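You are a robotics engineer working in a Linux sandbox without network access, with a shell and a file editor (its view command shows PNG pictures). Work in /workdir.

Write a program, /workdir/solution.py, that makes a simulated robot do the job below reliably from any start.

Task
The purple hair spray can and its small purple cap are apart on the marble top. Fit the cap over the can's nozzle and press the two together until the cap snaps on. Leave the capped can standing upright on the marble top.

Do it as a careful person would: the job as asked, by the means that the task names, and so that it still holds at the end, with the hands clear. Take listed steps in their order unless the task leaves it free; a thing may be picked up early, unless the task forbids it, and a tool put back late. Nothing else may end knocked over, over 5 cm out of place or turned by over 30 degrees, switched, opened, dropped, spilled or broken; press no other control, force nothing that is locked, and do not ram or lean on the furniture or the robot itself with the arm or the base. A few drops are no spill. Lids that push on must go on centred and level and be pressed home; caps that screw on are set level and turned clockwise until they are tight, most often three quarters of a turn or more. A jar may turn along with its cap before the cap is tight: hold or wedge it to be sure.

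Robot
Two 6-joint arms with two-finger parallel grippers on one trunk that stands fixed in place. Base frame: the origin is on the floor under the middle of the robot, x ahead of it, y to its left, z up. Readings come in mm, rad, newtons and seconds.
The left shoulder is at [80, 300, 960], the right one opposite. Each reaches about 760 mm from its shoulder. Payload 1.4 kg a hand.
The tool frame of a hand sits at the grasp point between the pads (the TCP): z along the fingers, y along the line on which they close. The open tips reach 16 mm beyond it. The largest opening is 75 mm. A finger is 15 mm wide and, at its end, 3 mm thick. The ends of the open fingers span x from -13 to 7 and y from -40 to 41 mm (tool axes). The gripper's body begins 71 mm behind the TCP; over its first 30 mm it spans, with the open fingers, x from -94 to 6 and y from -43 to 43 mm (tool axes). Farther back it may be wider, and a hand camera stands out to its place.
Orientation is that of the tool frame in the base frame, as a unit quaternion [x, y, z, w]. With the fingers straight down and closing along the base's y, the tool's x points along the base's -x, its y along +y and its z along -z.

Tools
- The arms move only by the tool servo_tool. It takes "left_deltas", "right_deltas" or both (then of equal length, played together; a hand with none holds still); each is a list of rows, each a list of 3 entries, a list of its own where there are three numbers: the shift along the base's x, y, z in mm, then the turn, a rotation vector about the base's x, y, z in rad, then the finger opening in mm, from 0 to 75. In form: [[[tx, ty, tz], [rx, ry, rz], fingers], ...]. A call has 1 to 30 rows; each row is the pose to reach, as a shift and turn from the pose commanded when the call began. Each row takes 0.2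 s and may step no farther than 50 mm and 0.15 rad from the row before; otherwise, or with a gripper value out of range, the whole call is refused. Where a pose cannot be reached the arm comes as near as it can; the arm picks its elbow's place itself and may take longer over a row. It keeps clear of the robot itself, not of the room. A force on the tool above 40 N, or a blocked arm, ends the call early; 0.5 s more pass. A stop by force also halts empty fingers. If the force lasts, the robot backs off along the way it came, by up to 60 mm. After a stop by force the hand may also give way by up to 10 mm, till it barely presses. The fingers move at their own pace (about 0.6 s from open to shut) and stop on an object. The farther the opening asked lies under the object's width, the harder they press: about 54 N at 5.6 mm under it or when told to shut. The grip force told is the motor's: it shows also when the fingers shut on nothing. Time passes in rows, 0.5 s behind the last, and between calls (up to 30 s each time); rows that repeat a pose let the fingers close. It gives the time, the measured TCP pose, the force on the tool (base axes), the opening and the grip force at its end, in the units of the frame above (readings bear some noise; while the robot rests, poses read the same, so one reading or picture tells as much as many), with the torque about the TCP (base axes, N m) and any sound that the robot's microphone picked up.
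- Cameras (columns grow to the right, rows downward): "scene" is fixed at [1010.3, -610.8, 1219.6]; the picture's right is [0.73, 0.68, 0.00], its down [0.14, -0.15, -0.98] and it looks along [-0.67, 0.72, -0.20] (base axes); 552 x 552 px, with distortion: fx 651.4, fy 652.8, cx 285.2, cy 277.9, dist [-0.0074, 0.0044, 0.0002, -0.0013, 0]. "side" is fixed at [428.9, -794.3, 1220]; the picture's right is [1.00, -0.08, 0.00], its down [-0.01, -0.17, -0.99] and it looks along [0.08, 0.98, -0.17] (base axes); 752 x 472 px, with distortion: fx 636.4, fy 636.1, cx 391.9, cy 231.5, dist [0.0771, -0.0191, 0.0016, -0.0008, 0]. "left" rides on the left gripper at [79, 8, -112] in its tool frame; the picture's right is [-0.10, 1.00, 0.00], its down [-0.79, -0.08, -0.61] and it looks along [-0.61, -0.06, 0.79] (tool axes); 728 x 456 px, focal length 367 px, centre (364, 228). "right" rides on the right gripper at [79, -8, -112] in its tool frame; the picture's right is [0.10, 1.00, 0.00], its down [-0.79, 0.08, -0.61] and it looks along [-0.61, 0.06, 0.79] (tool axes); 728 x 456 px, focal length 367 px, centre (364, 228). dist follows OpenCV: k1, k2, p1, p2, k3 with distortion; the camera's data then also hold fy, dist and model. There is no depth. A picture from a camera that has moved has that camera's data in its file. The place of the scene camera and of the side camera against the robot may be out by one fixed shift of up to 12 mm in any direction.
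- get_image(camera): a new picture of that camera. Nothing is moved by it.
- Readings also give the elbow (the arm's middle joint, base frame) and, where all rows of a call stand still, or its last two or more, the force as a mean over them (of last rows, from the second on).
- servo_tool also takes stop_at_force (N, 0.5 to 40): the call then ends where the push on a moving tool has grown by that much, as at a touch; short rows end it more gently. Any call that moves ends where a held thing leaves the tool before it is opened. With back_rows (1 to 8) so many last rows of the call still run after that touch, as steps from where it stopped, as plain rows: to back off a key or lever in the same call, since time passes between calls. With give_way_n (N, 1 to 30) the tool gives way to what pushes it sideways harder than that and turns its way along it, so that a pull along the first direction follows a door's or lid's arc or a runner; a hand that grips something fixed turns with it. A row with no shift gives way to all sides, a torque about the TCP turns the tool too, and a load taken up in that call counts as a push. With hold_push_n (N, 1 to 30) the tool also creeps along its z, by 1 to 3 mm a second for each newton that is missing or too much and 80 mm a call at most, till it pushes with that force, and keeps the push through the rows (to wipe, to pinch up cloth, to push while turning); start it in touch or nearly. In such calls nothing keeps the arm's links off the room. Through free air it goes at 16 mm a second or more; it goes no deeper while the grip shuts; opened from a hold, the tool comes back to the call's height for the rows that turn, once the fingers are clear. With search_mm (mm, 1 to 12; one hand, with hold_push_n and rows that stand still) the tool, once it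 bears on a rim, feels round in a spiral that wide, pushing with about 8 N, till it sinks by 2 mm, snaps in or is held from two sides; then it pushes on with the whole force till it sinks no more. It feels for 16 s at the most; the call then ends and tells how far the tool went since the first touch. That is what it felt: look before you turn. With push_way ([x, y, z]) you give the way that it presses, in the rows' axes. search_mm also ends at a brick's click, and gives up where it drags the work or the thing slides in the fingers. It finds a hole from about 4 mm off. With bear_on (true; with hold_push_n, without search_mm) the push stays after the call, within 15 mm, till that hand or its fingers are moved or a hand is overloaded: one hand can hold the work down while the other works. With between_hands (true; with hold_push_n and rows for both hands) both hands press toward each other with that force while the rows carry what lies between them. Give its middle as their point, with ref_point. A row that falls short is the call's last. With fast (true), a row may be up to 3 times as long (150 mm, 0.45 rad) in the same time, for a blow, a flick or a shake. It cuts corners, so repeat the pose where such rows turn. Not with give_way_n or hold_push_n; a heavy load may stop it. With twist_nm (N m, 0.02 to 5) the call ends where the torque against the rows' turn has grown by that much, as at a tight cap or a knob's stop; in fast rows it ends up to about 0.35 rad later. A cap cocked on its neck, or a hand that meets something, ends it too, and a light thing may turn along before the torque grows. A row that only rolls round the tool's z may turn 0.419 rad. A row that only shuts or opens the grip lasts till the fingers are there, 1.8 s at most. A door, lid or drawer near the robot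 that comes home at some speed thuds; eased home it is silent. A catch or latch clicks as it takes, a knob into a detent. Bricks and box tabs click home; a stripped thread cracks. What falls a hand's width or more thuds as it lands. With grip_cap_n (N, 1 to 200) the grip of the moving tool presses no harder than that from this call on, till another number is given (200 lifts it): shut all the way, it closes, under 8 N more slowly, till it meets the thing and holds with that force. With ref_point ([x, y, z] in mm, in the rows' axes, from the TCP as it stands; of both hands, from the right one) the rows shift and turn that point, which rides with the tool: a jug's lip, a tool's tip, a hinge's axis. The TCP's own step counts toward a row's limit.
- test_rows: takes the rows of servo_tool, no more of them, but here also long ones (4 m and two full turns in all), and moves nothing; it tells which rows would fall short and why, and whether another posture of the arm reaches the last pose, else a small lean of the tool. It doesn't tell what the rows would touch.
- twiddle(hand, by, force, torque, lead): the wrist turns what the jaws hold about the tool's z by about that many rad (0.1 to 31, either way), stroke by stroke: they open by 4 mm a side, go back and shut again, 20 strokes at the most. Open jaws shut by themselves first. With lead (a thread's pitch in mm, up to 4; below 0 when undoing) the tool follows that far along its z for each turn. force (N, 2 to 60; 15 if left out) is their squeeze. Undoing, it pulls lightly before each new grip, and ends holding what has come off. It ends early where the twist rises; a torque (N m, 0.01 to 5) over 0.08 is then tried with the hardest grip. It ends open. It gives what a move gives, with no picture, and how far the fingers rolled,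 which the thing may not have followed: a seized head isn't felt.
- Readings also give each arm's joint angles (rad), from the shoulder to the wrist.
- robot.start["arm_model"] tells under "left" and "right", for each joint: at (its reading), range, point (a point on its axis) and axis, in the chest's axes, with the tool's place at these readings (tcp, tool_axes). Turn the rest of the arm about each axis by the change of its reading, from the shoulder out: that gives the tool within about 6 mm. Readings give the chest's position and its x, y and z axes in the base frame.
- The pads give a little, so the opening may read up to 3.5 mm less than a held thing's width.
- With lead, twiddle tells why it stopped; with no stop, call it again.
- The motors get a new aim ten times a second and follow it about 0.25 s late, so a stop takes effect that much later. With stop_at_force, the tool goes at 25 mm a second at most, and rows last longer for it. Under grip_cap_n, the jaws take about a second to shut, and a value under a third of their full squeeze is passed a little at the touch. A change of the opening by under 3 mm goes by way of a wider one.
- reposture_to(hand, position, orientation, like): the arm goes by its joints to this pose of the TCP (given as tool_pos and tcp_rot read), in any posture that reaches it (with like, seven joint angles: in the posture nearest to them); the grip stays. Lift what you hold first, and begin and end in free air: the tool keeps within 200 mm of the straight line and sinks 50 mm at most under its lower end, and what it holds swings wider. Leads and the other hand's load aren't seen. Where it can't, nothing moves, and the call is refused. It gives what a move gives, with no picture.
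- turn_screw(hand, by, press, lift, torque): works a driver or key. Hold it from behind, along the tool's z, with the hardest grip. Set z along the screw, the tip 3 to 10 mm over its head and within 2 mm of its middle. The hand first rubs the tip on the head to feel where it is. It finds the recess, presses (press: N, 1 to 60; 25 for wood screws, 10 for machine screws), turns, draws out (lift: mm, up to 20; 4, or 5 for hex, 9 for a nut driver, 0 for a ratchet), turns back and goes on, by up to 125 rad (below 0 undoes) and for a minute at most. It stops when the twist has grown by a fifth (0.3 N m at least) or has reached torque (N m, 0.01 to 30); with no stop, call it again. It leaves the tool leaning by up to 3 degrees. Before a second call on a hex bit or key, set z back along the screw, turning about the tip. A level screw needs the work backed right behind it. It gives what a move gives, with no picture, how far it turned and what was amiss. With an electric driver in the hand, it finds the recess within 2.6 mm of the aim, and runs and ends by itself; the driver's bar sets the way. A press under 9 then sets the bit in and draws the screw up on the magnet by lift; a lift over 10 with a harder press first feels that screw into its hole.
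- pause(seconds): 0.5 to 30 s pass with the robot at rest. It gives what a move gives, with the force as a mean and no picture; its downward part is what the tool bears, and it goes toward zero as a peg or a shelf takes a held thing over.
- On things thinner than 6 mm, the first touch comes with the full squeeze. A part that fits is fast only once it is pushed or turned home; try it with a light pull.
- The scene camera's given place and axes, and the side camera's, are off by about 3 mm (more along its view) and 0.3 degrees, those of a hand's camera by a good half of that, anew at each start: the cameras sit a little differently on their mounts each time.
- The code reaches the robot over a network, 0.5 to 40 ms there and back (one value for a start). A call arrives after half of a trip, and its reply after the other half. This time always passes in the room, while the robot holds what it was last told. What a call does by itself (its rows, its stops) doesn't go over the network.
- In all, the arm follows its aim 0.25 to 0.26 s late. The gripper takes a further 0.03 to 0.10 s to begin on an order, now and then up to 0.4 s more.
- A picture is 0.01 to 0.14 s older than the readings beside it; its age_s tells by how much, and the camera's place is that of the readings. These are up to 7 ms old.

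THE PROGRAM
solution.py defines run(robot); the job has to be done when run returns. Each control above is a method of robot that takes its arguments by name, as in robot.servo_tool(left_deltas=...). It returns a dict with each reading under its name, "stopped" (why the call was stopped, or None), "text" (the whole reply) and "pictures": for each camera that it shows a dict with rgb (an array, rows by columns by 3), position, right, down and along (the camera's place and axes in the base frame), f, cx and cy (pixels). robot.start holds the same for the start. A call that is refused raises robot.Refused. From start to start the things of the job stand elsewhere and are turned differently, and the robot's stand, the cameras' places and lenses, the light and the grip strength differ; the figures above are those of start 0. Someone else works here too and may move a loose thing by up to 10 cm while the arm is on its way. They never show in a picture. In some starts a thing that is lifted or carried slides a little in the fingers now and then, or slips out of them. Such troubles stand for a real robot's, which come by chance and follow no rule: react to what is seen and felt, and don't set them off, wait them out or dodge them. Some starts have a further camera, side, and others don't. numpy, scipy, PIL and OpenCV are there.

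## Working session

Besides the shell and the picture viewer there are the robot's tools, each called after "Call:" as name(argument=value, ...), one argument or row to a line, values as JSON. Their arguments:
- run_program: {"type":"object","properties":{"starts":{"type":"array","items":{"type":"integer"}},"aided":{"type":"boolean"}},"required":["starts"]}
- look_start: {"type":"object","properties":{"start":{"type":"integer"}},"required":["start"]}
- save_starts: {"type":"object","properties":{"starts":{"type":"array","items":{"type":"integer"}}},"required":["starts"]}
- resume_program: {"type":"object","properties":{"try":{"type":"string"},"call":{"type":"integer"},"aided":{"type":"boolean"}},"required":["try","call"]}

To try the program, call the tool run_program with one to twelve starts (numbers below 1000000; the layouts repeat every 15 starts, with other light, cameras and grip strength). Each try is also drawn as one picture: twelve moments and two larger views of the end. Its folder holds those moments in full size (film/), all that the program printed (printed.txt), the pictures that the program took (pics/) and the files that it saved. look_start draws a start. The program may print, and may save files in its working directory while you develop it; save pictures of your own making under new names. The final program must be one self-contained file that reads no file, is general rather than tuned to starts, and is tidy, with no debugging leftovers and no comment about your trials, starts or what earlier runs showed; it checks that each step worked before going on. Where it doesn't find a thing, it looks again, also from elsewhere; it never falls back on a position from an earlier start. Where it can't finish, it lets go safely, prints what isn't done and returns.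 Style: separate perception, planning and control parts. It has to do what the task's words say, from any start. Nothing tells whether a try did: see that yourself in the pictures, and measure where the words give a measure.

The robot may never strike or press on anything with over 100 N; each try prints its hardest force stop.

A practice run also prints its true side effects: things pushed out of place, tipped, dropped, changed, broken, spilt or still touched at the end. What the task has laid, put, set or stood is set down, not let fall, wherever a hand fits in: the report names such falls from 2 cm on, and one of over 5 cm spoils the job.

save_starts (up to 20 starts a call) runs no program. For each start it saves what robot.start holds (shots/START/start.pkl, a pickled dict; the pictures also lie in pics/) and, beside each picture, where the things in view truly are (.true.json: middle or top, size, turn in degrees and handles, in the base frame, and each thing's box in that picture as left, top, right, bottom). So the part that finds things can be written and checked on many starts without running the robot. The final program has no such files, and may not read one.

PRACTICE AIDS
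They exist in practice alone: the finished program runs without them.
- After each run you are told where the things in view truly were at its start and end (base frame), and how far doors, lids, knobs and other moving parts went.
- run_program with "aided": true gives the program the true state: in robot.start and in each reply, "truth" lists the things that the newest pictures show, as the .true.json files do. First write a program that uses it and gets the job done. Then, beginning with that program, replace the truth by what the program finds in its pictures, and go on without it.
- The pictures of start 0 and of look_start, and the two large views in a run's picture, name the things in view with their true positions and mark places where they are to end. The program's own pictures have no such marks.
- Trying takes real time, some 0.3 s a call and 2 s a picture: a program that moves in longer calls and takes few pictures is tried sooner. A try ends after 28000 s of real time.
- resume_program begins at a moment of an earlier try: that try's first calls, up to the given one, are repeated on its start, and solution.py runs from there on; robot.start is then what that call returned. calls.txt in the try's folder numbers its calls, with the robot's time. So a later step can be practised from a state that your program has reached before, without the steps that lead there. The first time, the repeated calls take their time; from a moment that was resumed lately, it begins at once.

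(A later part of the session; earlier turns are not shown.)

View /workdir/view/crops.png

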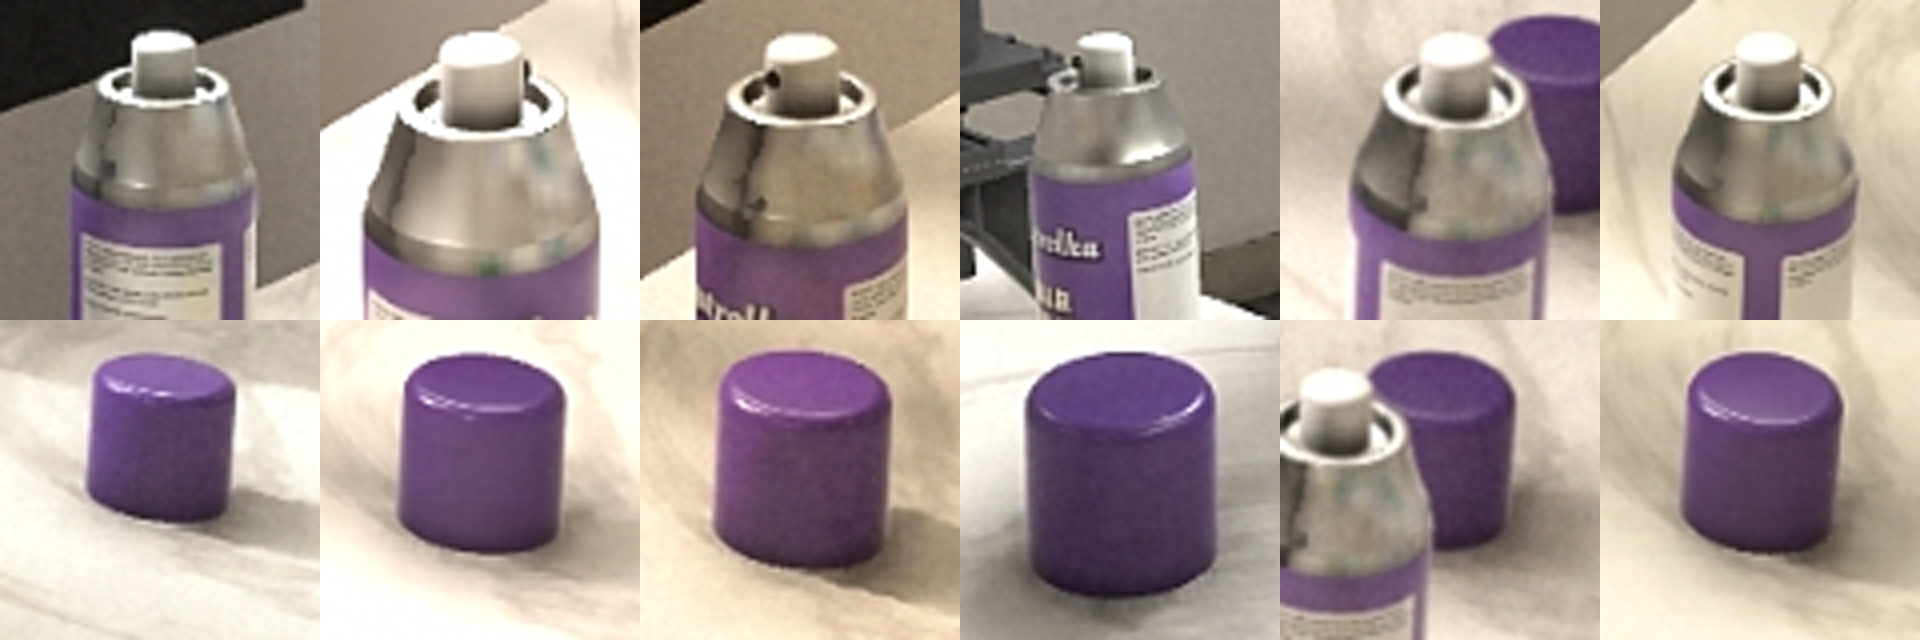

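```bash
cd /workdir && cat > tools/kin.py <<'E'
import pickle, numpy as np
from scipy.spatial.transform import Rotation as Rot
from scipy.optimize import least_squares
s=pickle.load(open('/workdir/shots/0/start.pkl','rb'))
def fk(m,q,chest=np.array([0,0,960.])):
    R=np.eye(3); t=np.zeros(3)
    for i in range(7):
        a=np.array(m['axis'][i]); 
        if not a.any(): continue
        p=np.array(m['point'][i]); Ri=Rot.from_rotvec(a/np.linalg.norm(a)*(q[i]-m['at'][i])).as_matrix()
        t=t+R@(p-Ri@p); R=R@Ri
    return R@np.array(m['tcp'])+t+chest, R@np.array(m['tool_axes']).T
def tool_R(yaw,pitch):
    c,sn=np.cos(pitch),np.sin(pitch)
    return Rot.from_euler('z',yaw).as_matrix()@np.array([[-c,0,sn],[0,1,0],[-sn,0,-c]])
def ik(m,p,R):
    idx=[0,1,3,4,5,6]; rg=np.array(m['range'])[idx]
    def f(x):
        q=np.zeros(7); q[idx]=x; P,RR=fk(m,q)
        return np.r_[P-p,200*Rot.from_matrix(RR@R.T).as_rotvec()]
    r=least_squares(f,np.array(m['at'])[idx],bounds=(rg[:,0],rg[:,1]))
    return r.x,np.linalg.norm(r.fun)
if __name__=='__main__':
    m=s['arm_model']['left']
    for z in (885,930,1000,1050):
        for th in (0,20,30,40,45,50,60,70,80,90):
            ok=[r for r in range(150,800,10) if ik(m,np.array([60+r,300,z]),tool_R(0,np.radians(th)))[1]<1]
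            print(z,th,(min(ok),max(ok)) if ok else None,end=' | ')
        print()
E
time python3 tools/kin.py
```

```text
885 0 (150, 460) | 885 20 (150, 550) | 885 30 (150, 590) | 885 40 (150, 640) | 885 45 (150, 660) | 885 50 (150, 680) | 885 60 (190, 710) | 885 70 (300, 740) | 885 80 (340, 760) | 885 90 (490, 770) | 
930 0 (150, 430) | 930 20 (150, 530) | 930 30 (150, 570) | 930 40 (150, 620) | 930 45 (150, 640) | 930 50 (150, 660) | 930 60 (170, 700) | 930 70 (210, 730) | 930 80 (320, 760) | 930 90 (390, 770) | 
1000 0 (150, 350) | 1000 20 (150, 490) | 1000 30 (150, 540) | 1000 40 (150, 590) | 1000 45 (150, 610) | 1000 50 (150, 640) | 1000 60 (150, 680) | 1000 70 (170, 720) | 1000 80 (210, 750) | 1000 90 (240, 770) | 
1050 0 None | 1050 20 (150, 450) | 1050 30 (150, 500) | 1050 40 (150, 560) | 1050 45 (150, 580) | 1050 50 (150, 610) | 1050 60 (150, 660) | 1050 70 (150, 700) | 1050 80 (180, 730) | 1050 90 (220, 760) | 
real	0m38.812s
user	0m38.306s
sys	0m0.129s
```

```bash
cd /workdir && mkdir -p exp && cat > exp/lib.py <<'E'
import numpy as np, pickle, json
from scipy.spatial.transform import Rotation as Rot
np.set_printoptions(precision=2,suppress=True,linewidth=200)
BASE={'left':np.array([60.,300.]),'right':np.array([60.,-300.])}
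def tool_R(yaw,pitch):
    c,s=np.cos(pitch),np.sin(pitch)
    return Rot.from_euler('z',yaw).as_matrix()@np.array([[-c,0,s],[0,1,0],[-s,0,-c]])
def bearing(h,p): return np.arctan2(p[1]-BASE[h][1],p[0]-BASE[h][0])
class Rig:
    def __init__(s,robot):
        s.r=robot; s.last=robot.start; s.grip={'left':75,'right':75}; s.log=[]; s.n=0
        s.truth={t['name']:t for t in robot.start.get('truth',[])}
    def take(s,rep):
        if 'left_tool_pos' in rep: s.last=rep
        for t in rep.get('truth',[]) or []: s.truth[t['name']]=t
        return rep
    def pose(s,h): return np.array(s.last[h+'_tool_pos'],float),Rot.from_quat(s.last[h+'_tcp_rot']).as_matrix()
    def delta(s,h,dp,dr=(0,0,0),grip=None,step=30,rstep=0.1,hold=0,**kw):
        dp=np.array(dp,float); dr=np.array(dr,float)
        if grip is not None: s.grip[h]=grip
        n=int(max(1,np.ceil(np.linalg.norm(dp)/step),np.ceil(np.linalg.norm(dr)/rstep)))
        rows=[[(dp*k/n).tolist(),(dr*k/n).tolist(),s.grip[h]] for k in list(range(1,n+1))+[n]*hold]
        rep=s.take(s.r.servo_tool(**{h+'_deltas':rows},**kw))
        return rep
    def goto(s,h,p,R,n=1,**kw):
        for i in range(n):
            p0,R0=s.pose(h)
            rep=s.delta(h,p-p0,Rot.from_matrix(R@R0.T).as_rotvec(),**kw)
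            p1,R1=s.pose(h)
            print(h,'t',rep['time'],'goto',p,'err',p1-p,'rot',np.degrees(Rot.from_matrix(R1@R.T).as_rotvec()),'F',rep[h+'_force'],'T',rep[h+'_wrist_torque'],'stop',rep['stopped'],'pics',list(rep.get('pictures',{})))
        return rep
    def shot(s,cam,tag=''):
        rep=s.r.get_image(camera=cam); s.take(rep)
        pic=rep['pictures'][cam]
        d=dict(cam=cam,tag=tag,pic=pic,truth=dict(s.truth),read={k:v for k,v in s.last.items() if k not in('pictures','text','truth','arm_model')})
        pickle.dump(d,open('shot_%03d_%s_%s.pkl'%(s.n,cam,tag),'wb')); s.n+=1
        return rep
E
cat > exp/e1.py <<'E'
def run(robot):
    g=Rig(robot)
    cap=np.array(g.truth['lid']['centre']); can=np.array(g.truth['hair spray can']['centre'])
    print(g.truth['lid'],g.truth['hair spray can'])
    for h in('left','right'):
        rep=g.delta(h,[-60,0,120])
    print(rep['text']); print(rep.keys())
    R=tool_R(bearing('left',cap),np.radians(45)); d=R[:,2]
    flat=np.array([d[0],d[1],0]);flat/=np.linalg.norm(flat)
    g.goto('left',cap-flat*150+[0,0,90],R,n=3)
    rep=g.shot('left','far'); print(rep['text']); print(rep.keys())
    g.goto('left',cap-flat*60+[0,0,50],R,n=3)
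    g.shot('left','mid')
    g.goto('left',cap-flat*30+[0,0,30],R,n=3)
    g.shot('left','near')
    g.shot('scene','near')
    R=tool_R(bearing('right',can),np.radians(60)); d=R[:,2]
    flat=np.array([d[0],d[1],0]);flat/=np.linalg.norm(flat)
    g.goto('right',can-flat*170+[0,0,70],R,n=3)
    g.shot('right','far')
    g.goto('right',can-flat*70+[0,0,20],R,n=3)
    g.shot('right','mid')
    g.shot('scene','mid')
    p,R=g.pose('left')
    for ax in range(3):
        for sgn in (1,-1):
            out=[]
            for k in range(6):
                dp=np.zeros(3);dp[ax]=sgn*1.5
                if ax==2: dp*=1
                g.delta('left',dp); p1,R1=g.pose('left'); out.append(p1-p)
            print('axis',ax,sgn,np.array(out).round(1).tolist(),np.degrees(Rot.from_matrix(R1@R.T).as_rotvec()),g.last['left_force'])
E
cat exp/lib.py exp/e1.py > solution.py
```

```text
(no output)
```

Call:
run_program(
  starts=[0],
  aided=true,
)

```text
start 0: the program ran to its end; ended at 45 s after 60 calls; force stops 0; side effects: none; picture: runs/002_start0/film.png
truly, at the start (base frame, mm): hair spray can middle [594.0, -154.0, 937.0], turned -88.0 degrees; lid middle [650.0, 180.0, 881.0], turned -90.0 degrees; top right drawer middle [726.0, -465.0, 693.0], slid to 0.0 (shut 0.0, open 420.0); plastic cup middle [840.0, -300.0, 910.0], turned -90.0 degrees; sponge middle [820.0, -170.0, 876.0]
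truly, at the end (base frame, mm): hair spray can middle [594.0, -154.0, 937.0], turned -88.0 degrees; lid middle [650.0, 180.0, 881.0], turned -90.0 degrees; squeegee middle [870.0, 250.0, 872.0], turned -90.0 degrees; sponge middle [820.0, -170.0, 876.0]; plastic cup middle [840.0, -300.0, 910.0], turned -90.0 degrees; toothbrush middle [995.0, 40.0, 868.0], turned -87.0 degrees; left cupboard door middle [521.0, 206.0, 462.0], turned to 0.0 degrees (shut 0.0, open 105.0)
truly, parts that move: top right drawer slides from 0 (shut) to 420 (open) mm: 0 at the start, 0 to 0 on the way, 0 at the end; left cupboard door turns from 0 (shut) to 105 (open) degrees: 0 at the start, 0 to 0 on the way, 0 at the end
[0.03, -0.05, -0.01] stop None pics []
left t 9.6 goto [591.2  191.96 931.  ] err [-1.1  -0.06 -0.6 ] rot [0.2  0.35 0.02] F [0.5, -0.6, 0.1] T [0.01, -0.05, -0.05] stop None pics []
left t 10.6 goto [620.6  185.98 911.  ] err [0.9  1.12 1.8 ] rot [-0.02 -0.29  0.07] F [-7.5, 0.9, 0.5] T [0.02, -0.05, 0.03] stop None pics []
left t 11.3 goto [620.6  185.98 911.  ] err [ 0.7  -0.28  2.  ] rot [ 0.13 -0.31  0.01] F [-2.6, 1.4, -0.1] T [0.0, 0.02, -0.02] stop None pics []
left t 12.0 goto [620.6  185.98 911.  ] err [-0.5  -0.18  0.4 ] rot [0.15 0.36 0.12] F [3.2, 0.1, 1.4] T [0.06, 0.05, 0.01] stop None pics []
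right t 14.8 goto [ 430.02 -198.83 1007.  ] err [ 2.38 -1.37  2.  ] rot [ 0.31 -0.12 -0.39] F [4.1, 0.4, 2.4] T [0.01, 0.13, 0.04] stop None pics []
right t 15.5 goto [ 430.02 -198.83 1007.  ] err [-0.12  0.53  0.2 ] rot [ 0.17 -0.04  0.06] F [3.7, -0.4, 1.2] T [0.03, 0.06, -0.02] stop None pics []
right t 16.2 goto [ 430.02 -198.83 1007.  ] err [-0.12  0.53  0.2 ] rot [ 0.17 -0.04  0.06] F [3.3, 0.7, 1.1] T [0.02, 0.03, 0.05] stop None pics []
right t 17.6 goto [ 526.48 -172.46  957.  ] err [-5.48 -2.14 -1.9 ] rot [-0.28  0.16  0.09] F [-3.7, -0.2, 2.7] T [0.01, 0.16, -0.07] stop None pics []
right t 18.3 goto [ 526.48 -172.46  957.  ] err [2.62 1.26 2.6 ] rot [-0.17 -0.6   0.09] F [-6.5, -2.3, -1.2] T [0.03, -0.03, -0.06] stop None pics []
right t 19.0 goto [ 526.48 -172.46  957.  ] err [1.92 0.26 1.5 ] rot [-0.21 -0.35  0.09] F [-3.3, -0.9, -0.5] T [-0.03, 0.0, 0.0] stop None pics []
axis 0 1 [[0.0, 0.2, -1.6], [1.7, -0.7, -1.5], [3.3, -0.6, -2.2], [4.5, 0.0, -1.1], [5.5, -0.1, -1.4], [7.2, -0.7, -0.8]] [0. 0. 0.] [-8.0, 1.4, -0.4]
axis 0 -1 [[7.3, -0.8, -0.6], [6.4, -1.1, -2.0], [3.6, -0.6, -6.6], [2.7, -0.5, -8.8], [-0.2, 0.0, -13.4], [-1.6, -0.4, -14.2]] [ 0.31  1.57 -0.06] [6.9, -1.3, -0.3]
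axis 1 1 [[-1.4, 0.7, -14.5], [-1.4, 1.5, -13.6], [-1.1, 2.3, -13.5], [-1.3, 3.2, -14.3], [-1.6, 4.4, -14.2], [-2.0, 5.6, -14.1]] [0.13 1.74 0.11] [8.2, -2.1, -1.1]
axis 1 -1 [[-2.2, 5.3, -14.3], [-2.2, 4.7, -14.3], [-2.5, 3.5, -13.8], [-2.6, 2.6, -13.7], [-2.7, 1.8, -13.6], [-3.2, 0.3, -13.9]] [ 0.24  1.58 -0.21] [0.2, -0.5, -1.5]
axis 2 1 [[-3.2, 0.3, -13.5], [-2.9, 0.2, -13.0], [-2.6, 0.1, -11.9], [-1.8, -0.1, -9.4], [-2.5, 0.1, -9.3], [-1.7, 0.0, -7.6]] [ 0.23  1.47 -0.21] [-1.4, 0.4, -0.8]
axis 2 -1 [[-1.6, -0.2, -7.4], [-1.6, -0.2, -7.6], [-1.6, -0.1, -7.7], [-1.2, -0.2, -8.2], [-1.3, 0.5, -9.7], [-1.8, -0.3, -11.0]] [ 0.07  1.34 -0.15] [5.3, 0.1, 0.7]
```

```bash
cd /workdir && ls -R runs/002_start0 | head -50; head -c 4000 runs/002_start0/printed.txt; head -20 runs/002_start0/calls.txt
```

```text
runs/002_start0:
calls.txt
film
film.png
pics
printed.txt
shot_000_left_far.pkl
shot_001_left_mid.pkl
shot_002_left_near.pkl
shot_003_scene_near.pkl
shot_004_right_far.pkl
shot_005_right_mid.pkl
shot_006_scene_mid.pkl
solution.py

runs/002_start0/film:
00_0s.png
01_5s.png
02_11s.png
03_12s.png
04_18s.png
05_19s.png
06_24s.png
07_29s.png
08_34s.png
09_39s.png
10_44s.png
11_45s.png

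runs/002_start0/pics:
000_left.json
000_left.png
000_right.json
000_right.png
000_scene.json
000_scene.png
000_side.json
000_side.png
007_left.json
007_left.png
011_left.json
011_left.png
016_left.json
016_left.png
017_scene.json
017_scene.png
021_right.json
021_right.png
026_right.json
026_right.png
{'name': 'lid', 'centre': [650.0, 180.0, 881.0], 'size': [48.0, 48.0, 43.0], 'yaw': -90.0, 'tilt': 0, 'foot_top_z': [860.0, 903.0]} {'name': 'hair spray can', 'centre': [594.0, -154.0, 937.0], 'size': [48.0, 48.0, 154.0], 'yaw': -88.0, 'tilt': 0, 'foot_top_z': [860.0, 1014.0]}
time: 3.1
left_tool_pos: [338.7, 302.5, 999.9]
left_tcp_rot: [0.002, 1.0, 0.004, -0.004]
left_force: [0.7, 0.2, -3.1]
left_wrist_torque: [0.02, -0.03, 0.03]
left_opening: 74.9
left_grasp_force: 0.1
left_joint angles: [-0.003, 0.204, 0.0, 1.522, 1.424, 1.578, -0.007]
left_elbow: [133.1, 299.9, 1219.0]
right_tool_pos: [335.5, -302.5, 1001.2]
right_tcp_rot: [0.0, 1.0, -0.003, -0.006]
right_force: [2.6, -0.5, -1.5]
right_wrist_torque: [0.04, -0.05, -0.02]
right_opening: 74.9
right_grasp_force: 0.1
right_joint angles: [-0.005, 0.197, 0.0, 1.527, 1.431, 1.576, -0.005]
right_elbow: [131.9, -299.8, 1219.0]
right joints allow a turn about the tool's z of: [2.094, -2.094]
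chest position: [-0.1, -0.1, 960.1]
chest axes: [[1.0, 0.0, 0.0], [0.0, 1.0, 0.0], [0.0, 0.0, 1.0]]
dict_keys(['stopped', 'text', 'time', 'left_tool_pos', 'left_tcp_rot', 'left_force', 'left_wrist_torque', 'left_opening', 'left_grasp_force', 'left_joint angles', 'left_elbow', 'right_tool_pos', 'right_tcp_rot', 'right_force', 'right_wrist_torque', 'right_opening', 'right_grasp_force', 'right_joint angles', 'right_elbow', "right joints allow a turn about the tool's z of", 'chest position', 'chest axes', 'truth', 'pictures'])
left t 5.4 goto [503.01 209.9  971.  ] err [-0.91  1.8   8.6 ] rot [-0.37 -0.98  0.45] F [-3.7, 1.3, 0.5] T [0.01, 0.06, 0.02] stop None pics []
left t 6.1 goto [503.01 209.9  971.  ] err [-0.51  0.4   1.1 ] rot [-0.23 -0.27 -0.02] F [4.5, -0.4, 2.7] T [-0.03, 0.15, 0.0] stop None pics []
left t 6.9 goto [503.01 209.9  971.  ] err [-1.31 -0.8  -2.6 ] rot [ 0.17  0.31 -0.25] F [-3.0, 1.6, -0.6] T [-0.07, -0.02, 0.01] stop None pics []
taken
dict_keys(['stopped', 'text', 'taken', 'truth', 'pictures'])
left t 8.2 goto [591.2  191.96 931.  ] err [2.5  0.14 0.8 ] rot [-0.06 -0.54 -0.19] F [-10.0, 2.1, -1.3] T [-0.02, -0.09, 0.07] stop None pics []
left t 8.9 goto [591.2  191.96 931.  ] err [ 0.6  -0.76  0.1 ] rot [-0.02 -0.14 -0.18] F [-4.9, 0.6, -1.0] T [0.03, -0.05, -0.01] stop None pics []
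left t 9.6 goto [591.2  191.96 931.  ] err [-1.1  -0.06 -0.6 ] rot [0.2  0.35 0.02] F [0.5, -0.6, 0.1] T [0.01, -0.05, -0.05] stop None pics []
left t 10.6 goto [620.6  185.98 911.  ] err [0.9  1.12 1.8 ] rot [-0.02 -0.29  0.07] F [-7.5, 0.9, 0.5] T [0.02, -0.05, 0.03] stop None pics []
left t 11.3 goto [620.6  185.98 911.  ] err [ 0.7  -0.28  2.  ] rot [ 0.13 -0.31  0.01] F [-2.6, 1.4, -0.1] T [0.0, 0.02, -0.02] stop None pics []
left t 12.0 goto [620.6  185.98 911.  ] err [-0.5  -0.18  0.4 ] rot [0.15 0.36 0.12] F [3.2, 0.1, 1.4] T [0.06, 0.05, 0.01] stop None pics []
right t 14.8 goto [ 430.02 -198.83 1007.  ] err [ 2.38 -1.37  2.  ] rot [ 0.31 -0.12 -0.39] F [4.1, 0.4, 2.4] T [0.01, 0.13, 0.04] stop None pics []
right t 15.5 goto [ 430.02 -198.83 1007.  ] err [-0.12  0.53  0.2 ] rot [ 0.17 -0.04  0.06] F [3.7, -0.4, 1.2] T [0.03, 0.06, -0.02] stop None pics []
right t 16.2 goto [ 430.02 -198.83 1007.  ] err [-0.12  0.53  0.2 ] rot [ 0.17 -0.04  0.06] F [3.3, 0.7, 1.1] T [0.02, 0.03, 0.05] stop None pics []
right t 17.6 goto [ 526.48 -172.46  957.  ] err [-5.48 -2.14 -1.9 ] rot [-0.28  0.16  0.09] F [-3.7, -0.2, 2.7] T [0.01, 0.16, -0.07] stop None pics []
right t 18.3 goto [ 526.48 -172.46  957.  ] err [2.62 1.26 2.6 ] rot [-0.17 -0.6   0.09] F [-6.5, -2.3, -1.2] T [0.03, -0.03, -0.06] stop None pics []
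right t 19.0 goto [ 526.48 -172.46  957.  ] err [1.92 0.26 1.5 ] rot [-0.21 -0.35  0.09] F [-3.3, -0.9, -0.5] T [-0.03, 0.0, 0.0] stop None pics []
axis 0 1 [[0.0, 0.2, -1.6], [1.7, -0.7, -1.5], [3.3, -0.6, -2.2], [4.5, 0.0, -1.1], [5.5, -0.1, -1.4], [7.2, -0.7, -0.8]] [0. 0. 0.] [-8.0, 1.4, -0.4]
axis 0 -1 [[7.3, -0.8, -0.6], [6.4, -1.1, -2.0], [3.6, -0.6, -6.6], [2.7, -0.5, -8.8], [-0.2, 01 1.6 s servo_tool
2 3.1 s servo_tool
3 5.4 s servo_tool
4 6.1 s servo_tool
5 6.9 s servo_tool
6 6.9 s get_image
7 8.2 s servo_tool
8 8.9 s servo_tool
9 9.6 s servo_tool
10 9.7 s get_image
11 10.6 s servo_tool
12 11.3 s servo_tool
13 12.0 s servo_tool
14 12.0 s get_image
15 12.1 s get_image
16 14.8 s servo_tool
17 15.5 s servo_tool
18 16.2 s servo_tool
19 16.2 s get_image
20 17.6 s servo_tool
```

```bash
cd /workdir && cat > tools/mont.py <<'E'
import sys, cv2, numpy as np
def mont(ims,cols,out,scale=1):
    ims=[cv2.resize(i,None,fx=scale,fy=scale,interpolation=cv2.INTER_AREA if scale<1 else cv2.INTER_CUBIC) for i in ims]
    H=max(i.shape[0] for i in ims);W=max(i.shape[1] for i in ims)
    rows=(len(ims)+cols-1)//cols
    g=np.zeros((rows*H,cols*W,3),np.uint8)
    for k,i in enumerate(ims): g[k//cols*H:k//cols*H+i.shape[0],k%cols*W:k%cols*W+i.shape[1]]=i
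    cv2.imwrite(out,g)
if __name__=='__main__':
    cols=int(sys.argv[1]); sc=float(sys.argv[2]); ims=[]
    for f in sys.argv[3:]:
        im=cv2.imread(f)
        if 'left' in f.split('/')[-1] or 'right' in f.split('/')[-1]: im=np.ascontiguousarray(im[::-1,::-1])
        cv2.putText(im,f.split('/')[-1][:-4],(4,16),0,0.55,(0,255,255),1); ims.append(im)
    mont(ims,cols,'/workdir/view/m.png',sc)
E
P=runs/002_start0/pics; python3 tools/mont.py 2 1 $P/007_left.png $P/011_left.png $P/016_left.png $P/021_right.png $P/026_right.png $P/027_scene.png
```

```text
(no output)
```

View /workdir/view/m.png

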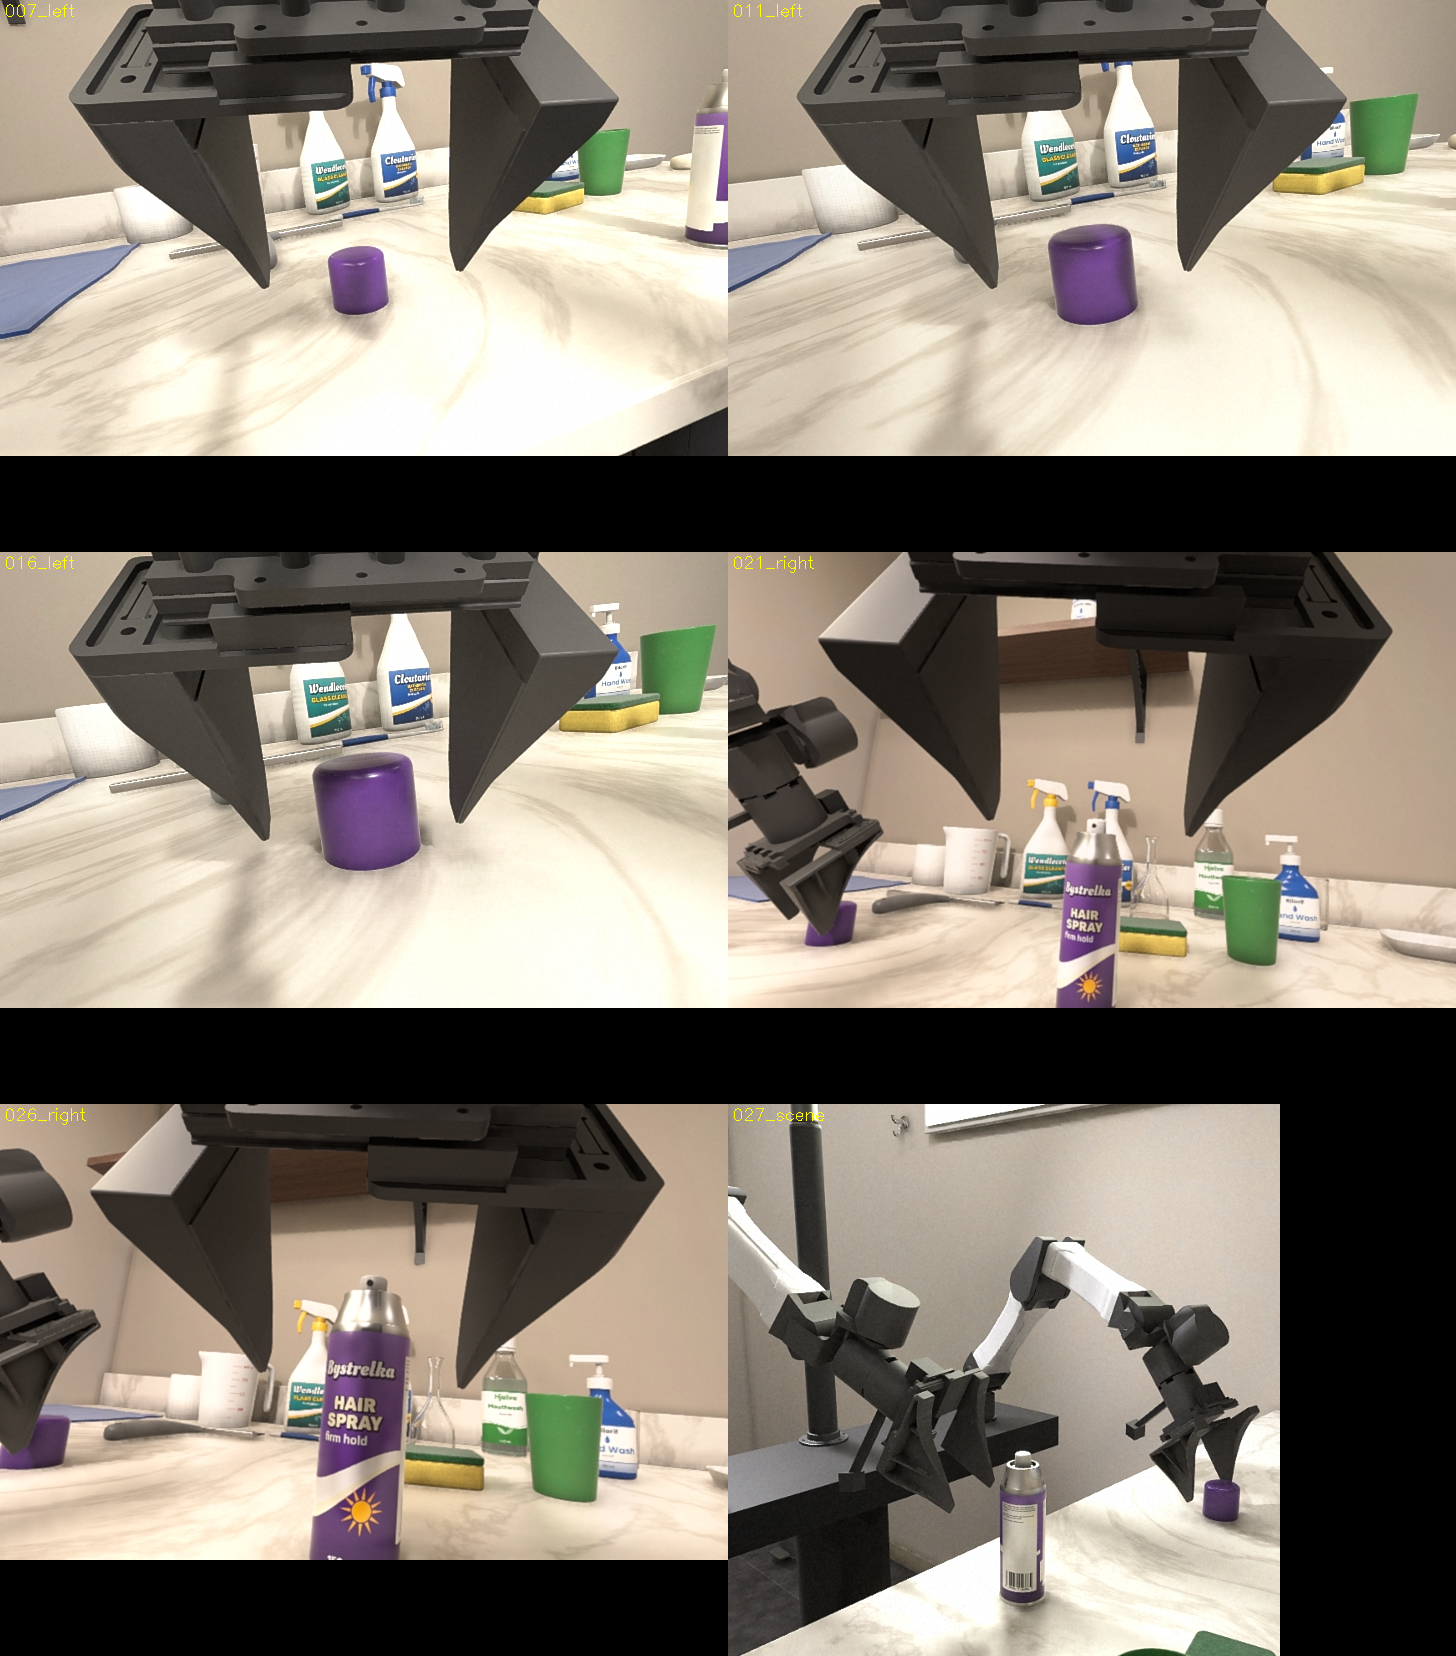

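```bash
cd /workdir && cat > exp/per.py <<'E'
import cv2
import numpy as np
from scipy.ndimage import map_coordinates
from scipy.optimize import least_squares
from scipy.spatial.transform import Rotation as Rot

UP = np.array([0.0, 0.0, 1.0])
TOP_Z = 860.0
RADIUS = 24.0
CAP_HEIGHT, CAP_FILLET = 43.0, 5.0
LABEL_LOW, LABEL_HIGH, BAND = 3.0, 113.0, 7.0

def unit(v):
    return v / np.linalg.norm(v)

class View:
    def __init__(self, picture):
        self.position = np.array(picture["position"], float)
        self.axes = np.array([picture["right"], picture["down"], picture["along"]], float)
        self.focal = np.array([picture["f"], picture.get("fy", picture["f"])], float)
        self.centre = np.array([picture["cx"], picture["cy"]], float)
        self.dist = np.array(picture.get("dist", np.zeros(5)), float)
        self.rgb = np.asarray(picture["rgb"], np.float32)
        self.height, self.width = self.rgb.shape[:2]

    def project(self, points):
        q = (np.asarray(points, float) - self.position) @ self.axes.T
        depth = np.maximum(q[..., 2], 1.0)
        x, y = q[..., 0] / depth, q[..., 1] / depth
        k1, k2, p1, p2, k3 = self.dist
        r2 = np.minimum(x * x + y * y, 2.0)
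        gain = 1 + r2 * (k1 + r2 * (k2 + r2 * k3))
        u = x * gain + 2 * p1 * x * y + p2 * (r2 + 2 * x * x)
        v = y * gain + p1 * (r2 + 2 * y * y) + 2 * p2 * x * y
        return np.stack([u, v], -1) * self.focal + self.centre
E
cat > tools/t1.py <<'E'
import sys; sys.path.insert(0,'/workdir/exp'); sys.path.insert(0,'/workdir/tools')
from per import *; import pickle,glob; from mont import mont
ims=[]
for f in sorted(glob.glob('runs/002_start0/shot_*.pkl')):
    d=pickle.load(open(f,'rb')); 
    if d['cam']=='scene': continue
    v=View(d['pic']); im=d['pic']['rgb'][...,::-1].copy()
    a=np.linspace(0,2*np.pi,60)
    for c,zs in (((650,180),(860,903)),((594,-154),(860,973,1014))):
        for z in zs:
            P=np.c_[c[0]+24*np.cos(a),c[1]+24*np.sin(a),z+0*a]
            cv2.polylines(im,[np.round(v.project(P)).astype(np.int32)],True,(0,255,0),1)
    ims.append(np.ascontiguousarray(im[::-1,::-1][150:,200:530]))
    print({k:x for k,x in d['pic'].items() if k!='rgb'})
mont(ims,5,'view/m.png',1)
d=pickle.load(open('runs/002_start0/shot_002_left_near.pkl','rb')); im=d['pic']['rgb'][::-1,::-1]
np.set_printoptions(linewidth=200)
print(im[290,312:326].T); print(im[290,414:428].T); print(im[310:324,370].T)
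d=pickle.load(open('runs/002_start0/shot_005_right_mid.pkl','rb')); im=d['pic']['rgb'][::-1,::-1]
print(im[240,322:336].T); print(im[240,404:418].T); print(im[218:234,370].T)
E
python3 tools/t1.py
```

```text
{'position': array([371.2, 244. , 992.1]), 'right': array([0.2683, 0.9608, 0.0698]), 'down': array([ 0.1131, -0.1033,  0.9882]), 'along': array([ 0.9567, -0.2573, -0.1364]), 'f': 367.1, 'cx': 364.0, 'cy': 228.0, 'age_s': 0.055}
{'position': array([459.6, 226. , 954.4]), 'right': array([0.264 , 0.9619, 0.0705]), 'down': array([ 0.1143, -0.1039,  0.988 ]), 'along': array([ 0.9577, -0.2527, -0.1375]), 'f': 367.1, 'cx': 364.0, 'cy': 228.0, 'age_s': 0.024}
{'position': array([489.1, 220.1, 935.3]), 'right': array([0.264 , 0.962 , 0.0696]), 'down': array([ 0.1132, -0.1025,  0.9883]), 'along': array([ 0.9579, -0.253 , -0.1361]), 'f': 367.1, 'cx': 364.0, 'cy': 228.0, 'age_s': 0.037}
{'position': array([ 299.5, -241.8,  994.8]), 'right': array([-0.3117,  0.9468, -0.0803]), 'down': array([-0.1513,  0.034 ,  0.9879]), 'along': array([0.9381, 0.3201, 0.1327]), 'f': 367.1, 'cx': 364.0, 'cy': 228.0, 'age_s': 0.033}
{'position': array([ 398.2, -215.9,  945.5]), 'right': array([-0.3118,  0.946 , -0.0883]), 'down': array([-0.1567,  0.0406,  0.9868]), 'along': array([0.9372, 0.3216, 0.1356]), 'f': 367.1, 'cx': 364.0, 'cy': 228.0, 'age_s': 0.045}
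[[146 143 140 140 137 131 130 127 120 166 135 115 105 100]
 [134 129 127 127 123 118 119 115 106 151 119  98  86  79]
 [115 111 109 109 107 103 104 100  96 145 120 105  99  96]]
[[107 106 107 114 117 129 155 132 122 129 131 137 143 148]
 [ 77  78  79  87  94 108 137 118 111 118 121 126 132 138]
 [120 119 118 121 120 127 144 115 101 107 108 113 118 124]]
[[ 95  95  93  89  89  89  84  85 153 176 178 177 189 196]
 [ 61  62  60  58  57  57  54  61 136 164 166 164 177 182]
 [115 115 112 109 108 107  99  91 144 158 156 152 164 169]]
[[240 225 201 156 142 149 152 142 134 131 129 125 123 122]
 [224 208 183 137 121 124 120 106  95  92  89  86  85  83]
 [209 191 164 118 105 119 134 136 134 135 134 131 131 130]]
[[ 93  97 101 106 114 130 153 162 165 174 187 194 195 197]
 [ 65  69  74  78  86 102 127 139 142 151 163 169 170 172]
 [ 90  93  96  97 100 109 123 123 121 128 140 146 146 147]]
[[194 196 177 153 126 100  81  71  69  75  84  88  86  85  84  83]
 [179 183 165 142 116  91  74  64  59  59  62  62  59  58  56  56]
 [166 172 157 135 110  86  69  62  63  74  88  94  94  92  90  90]]
```

View /workdir/view/m.png

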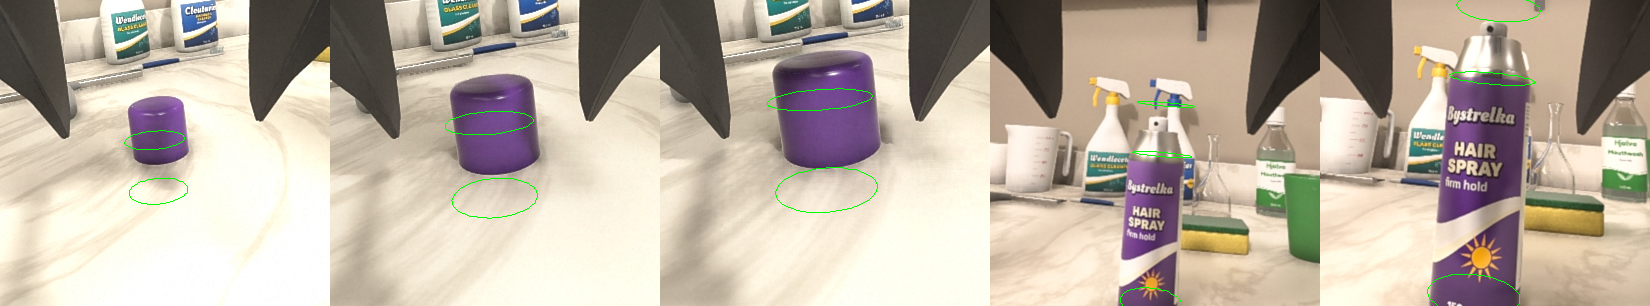

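```bash
cd /workdir && cat > exp/e2.py <<'E'
def run(robot):
    g=Rig(robot)
    cap=np.array(g.truth['lid']['centre']); can=np.array(g.truth['hair spray can']['centre'])
    g.take(robot.servo_tool(left_deltas=[[[-20*k,0,40*k],[0,0,0],75] for k in (1,2,3)],right_deltas=[[[-30*k,0,40*k],[0,0,0],75] for k in (1,2,3)]))
    def at(h,tgt,pitch,back,z,tag):
        b=bearing(h,tgt); R=tool_R(b,np.radians(pitch))
        g.goto(h,np.array([tgt[0]-back*np.cos(b),tgt[1]-back*np.sin(b),z]),R,n=1)
        g.shot(h,tag)
    at('left',cap,45,200,1020,'cap')
    at('left',cap,45,120,950,'cap')
    at('left',cap,45,50,925,'cap')
    at('left',cap,30,120,980,'cap')
    at('left',cap,45,220,1050,'cap')
    at('right',can,45,230,1000,'can')
    at('right',can,40,150,940,'can')
    at('right',can,55,120,930,'can')
    at('right',can,55,70,935,'can')
    at('right',can,50,120,1060,'can')
    at('right',can,50,50,1055,'can')
    g.shot('scene','end')
E
cat exp/lib.py exp/e2.py > solution.py
```

```text
(no output)
```

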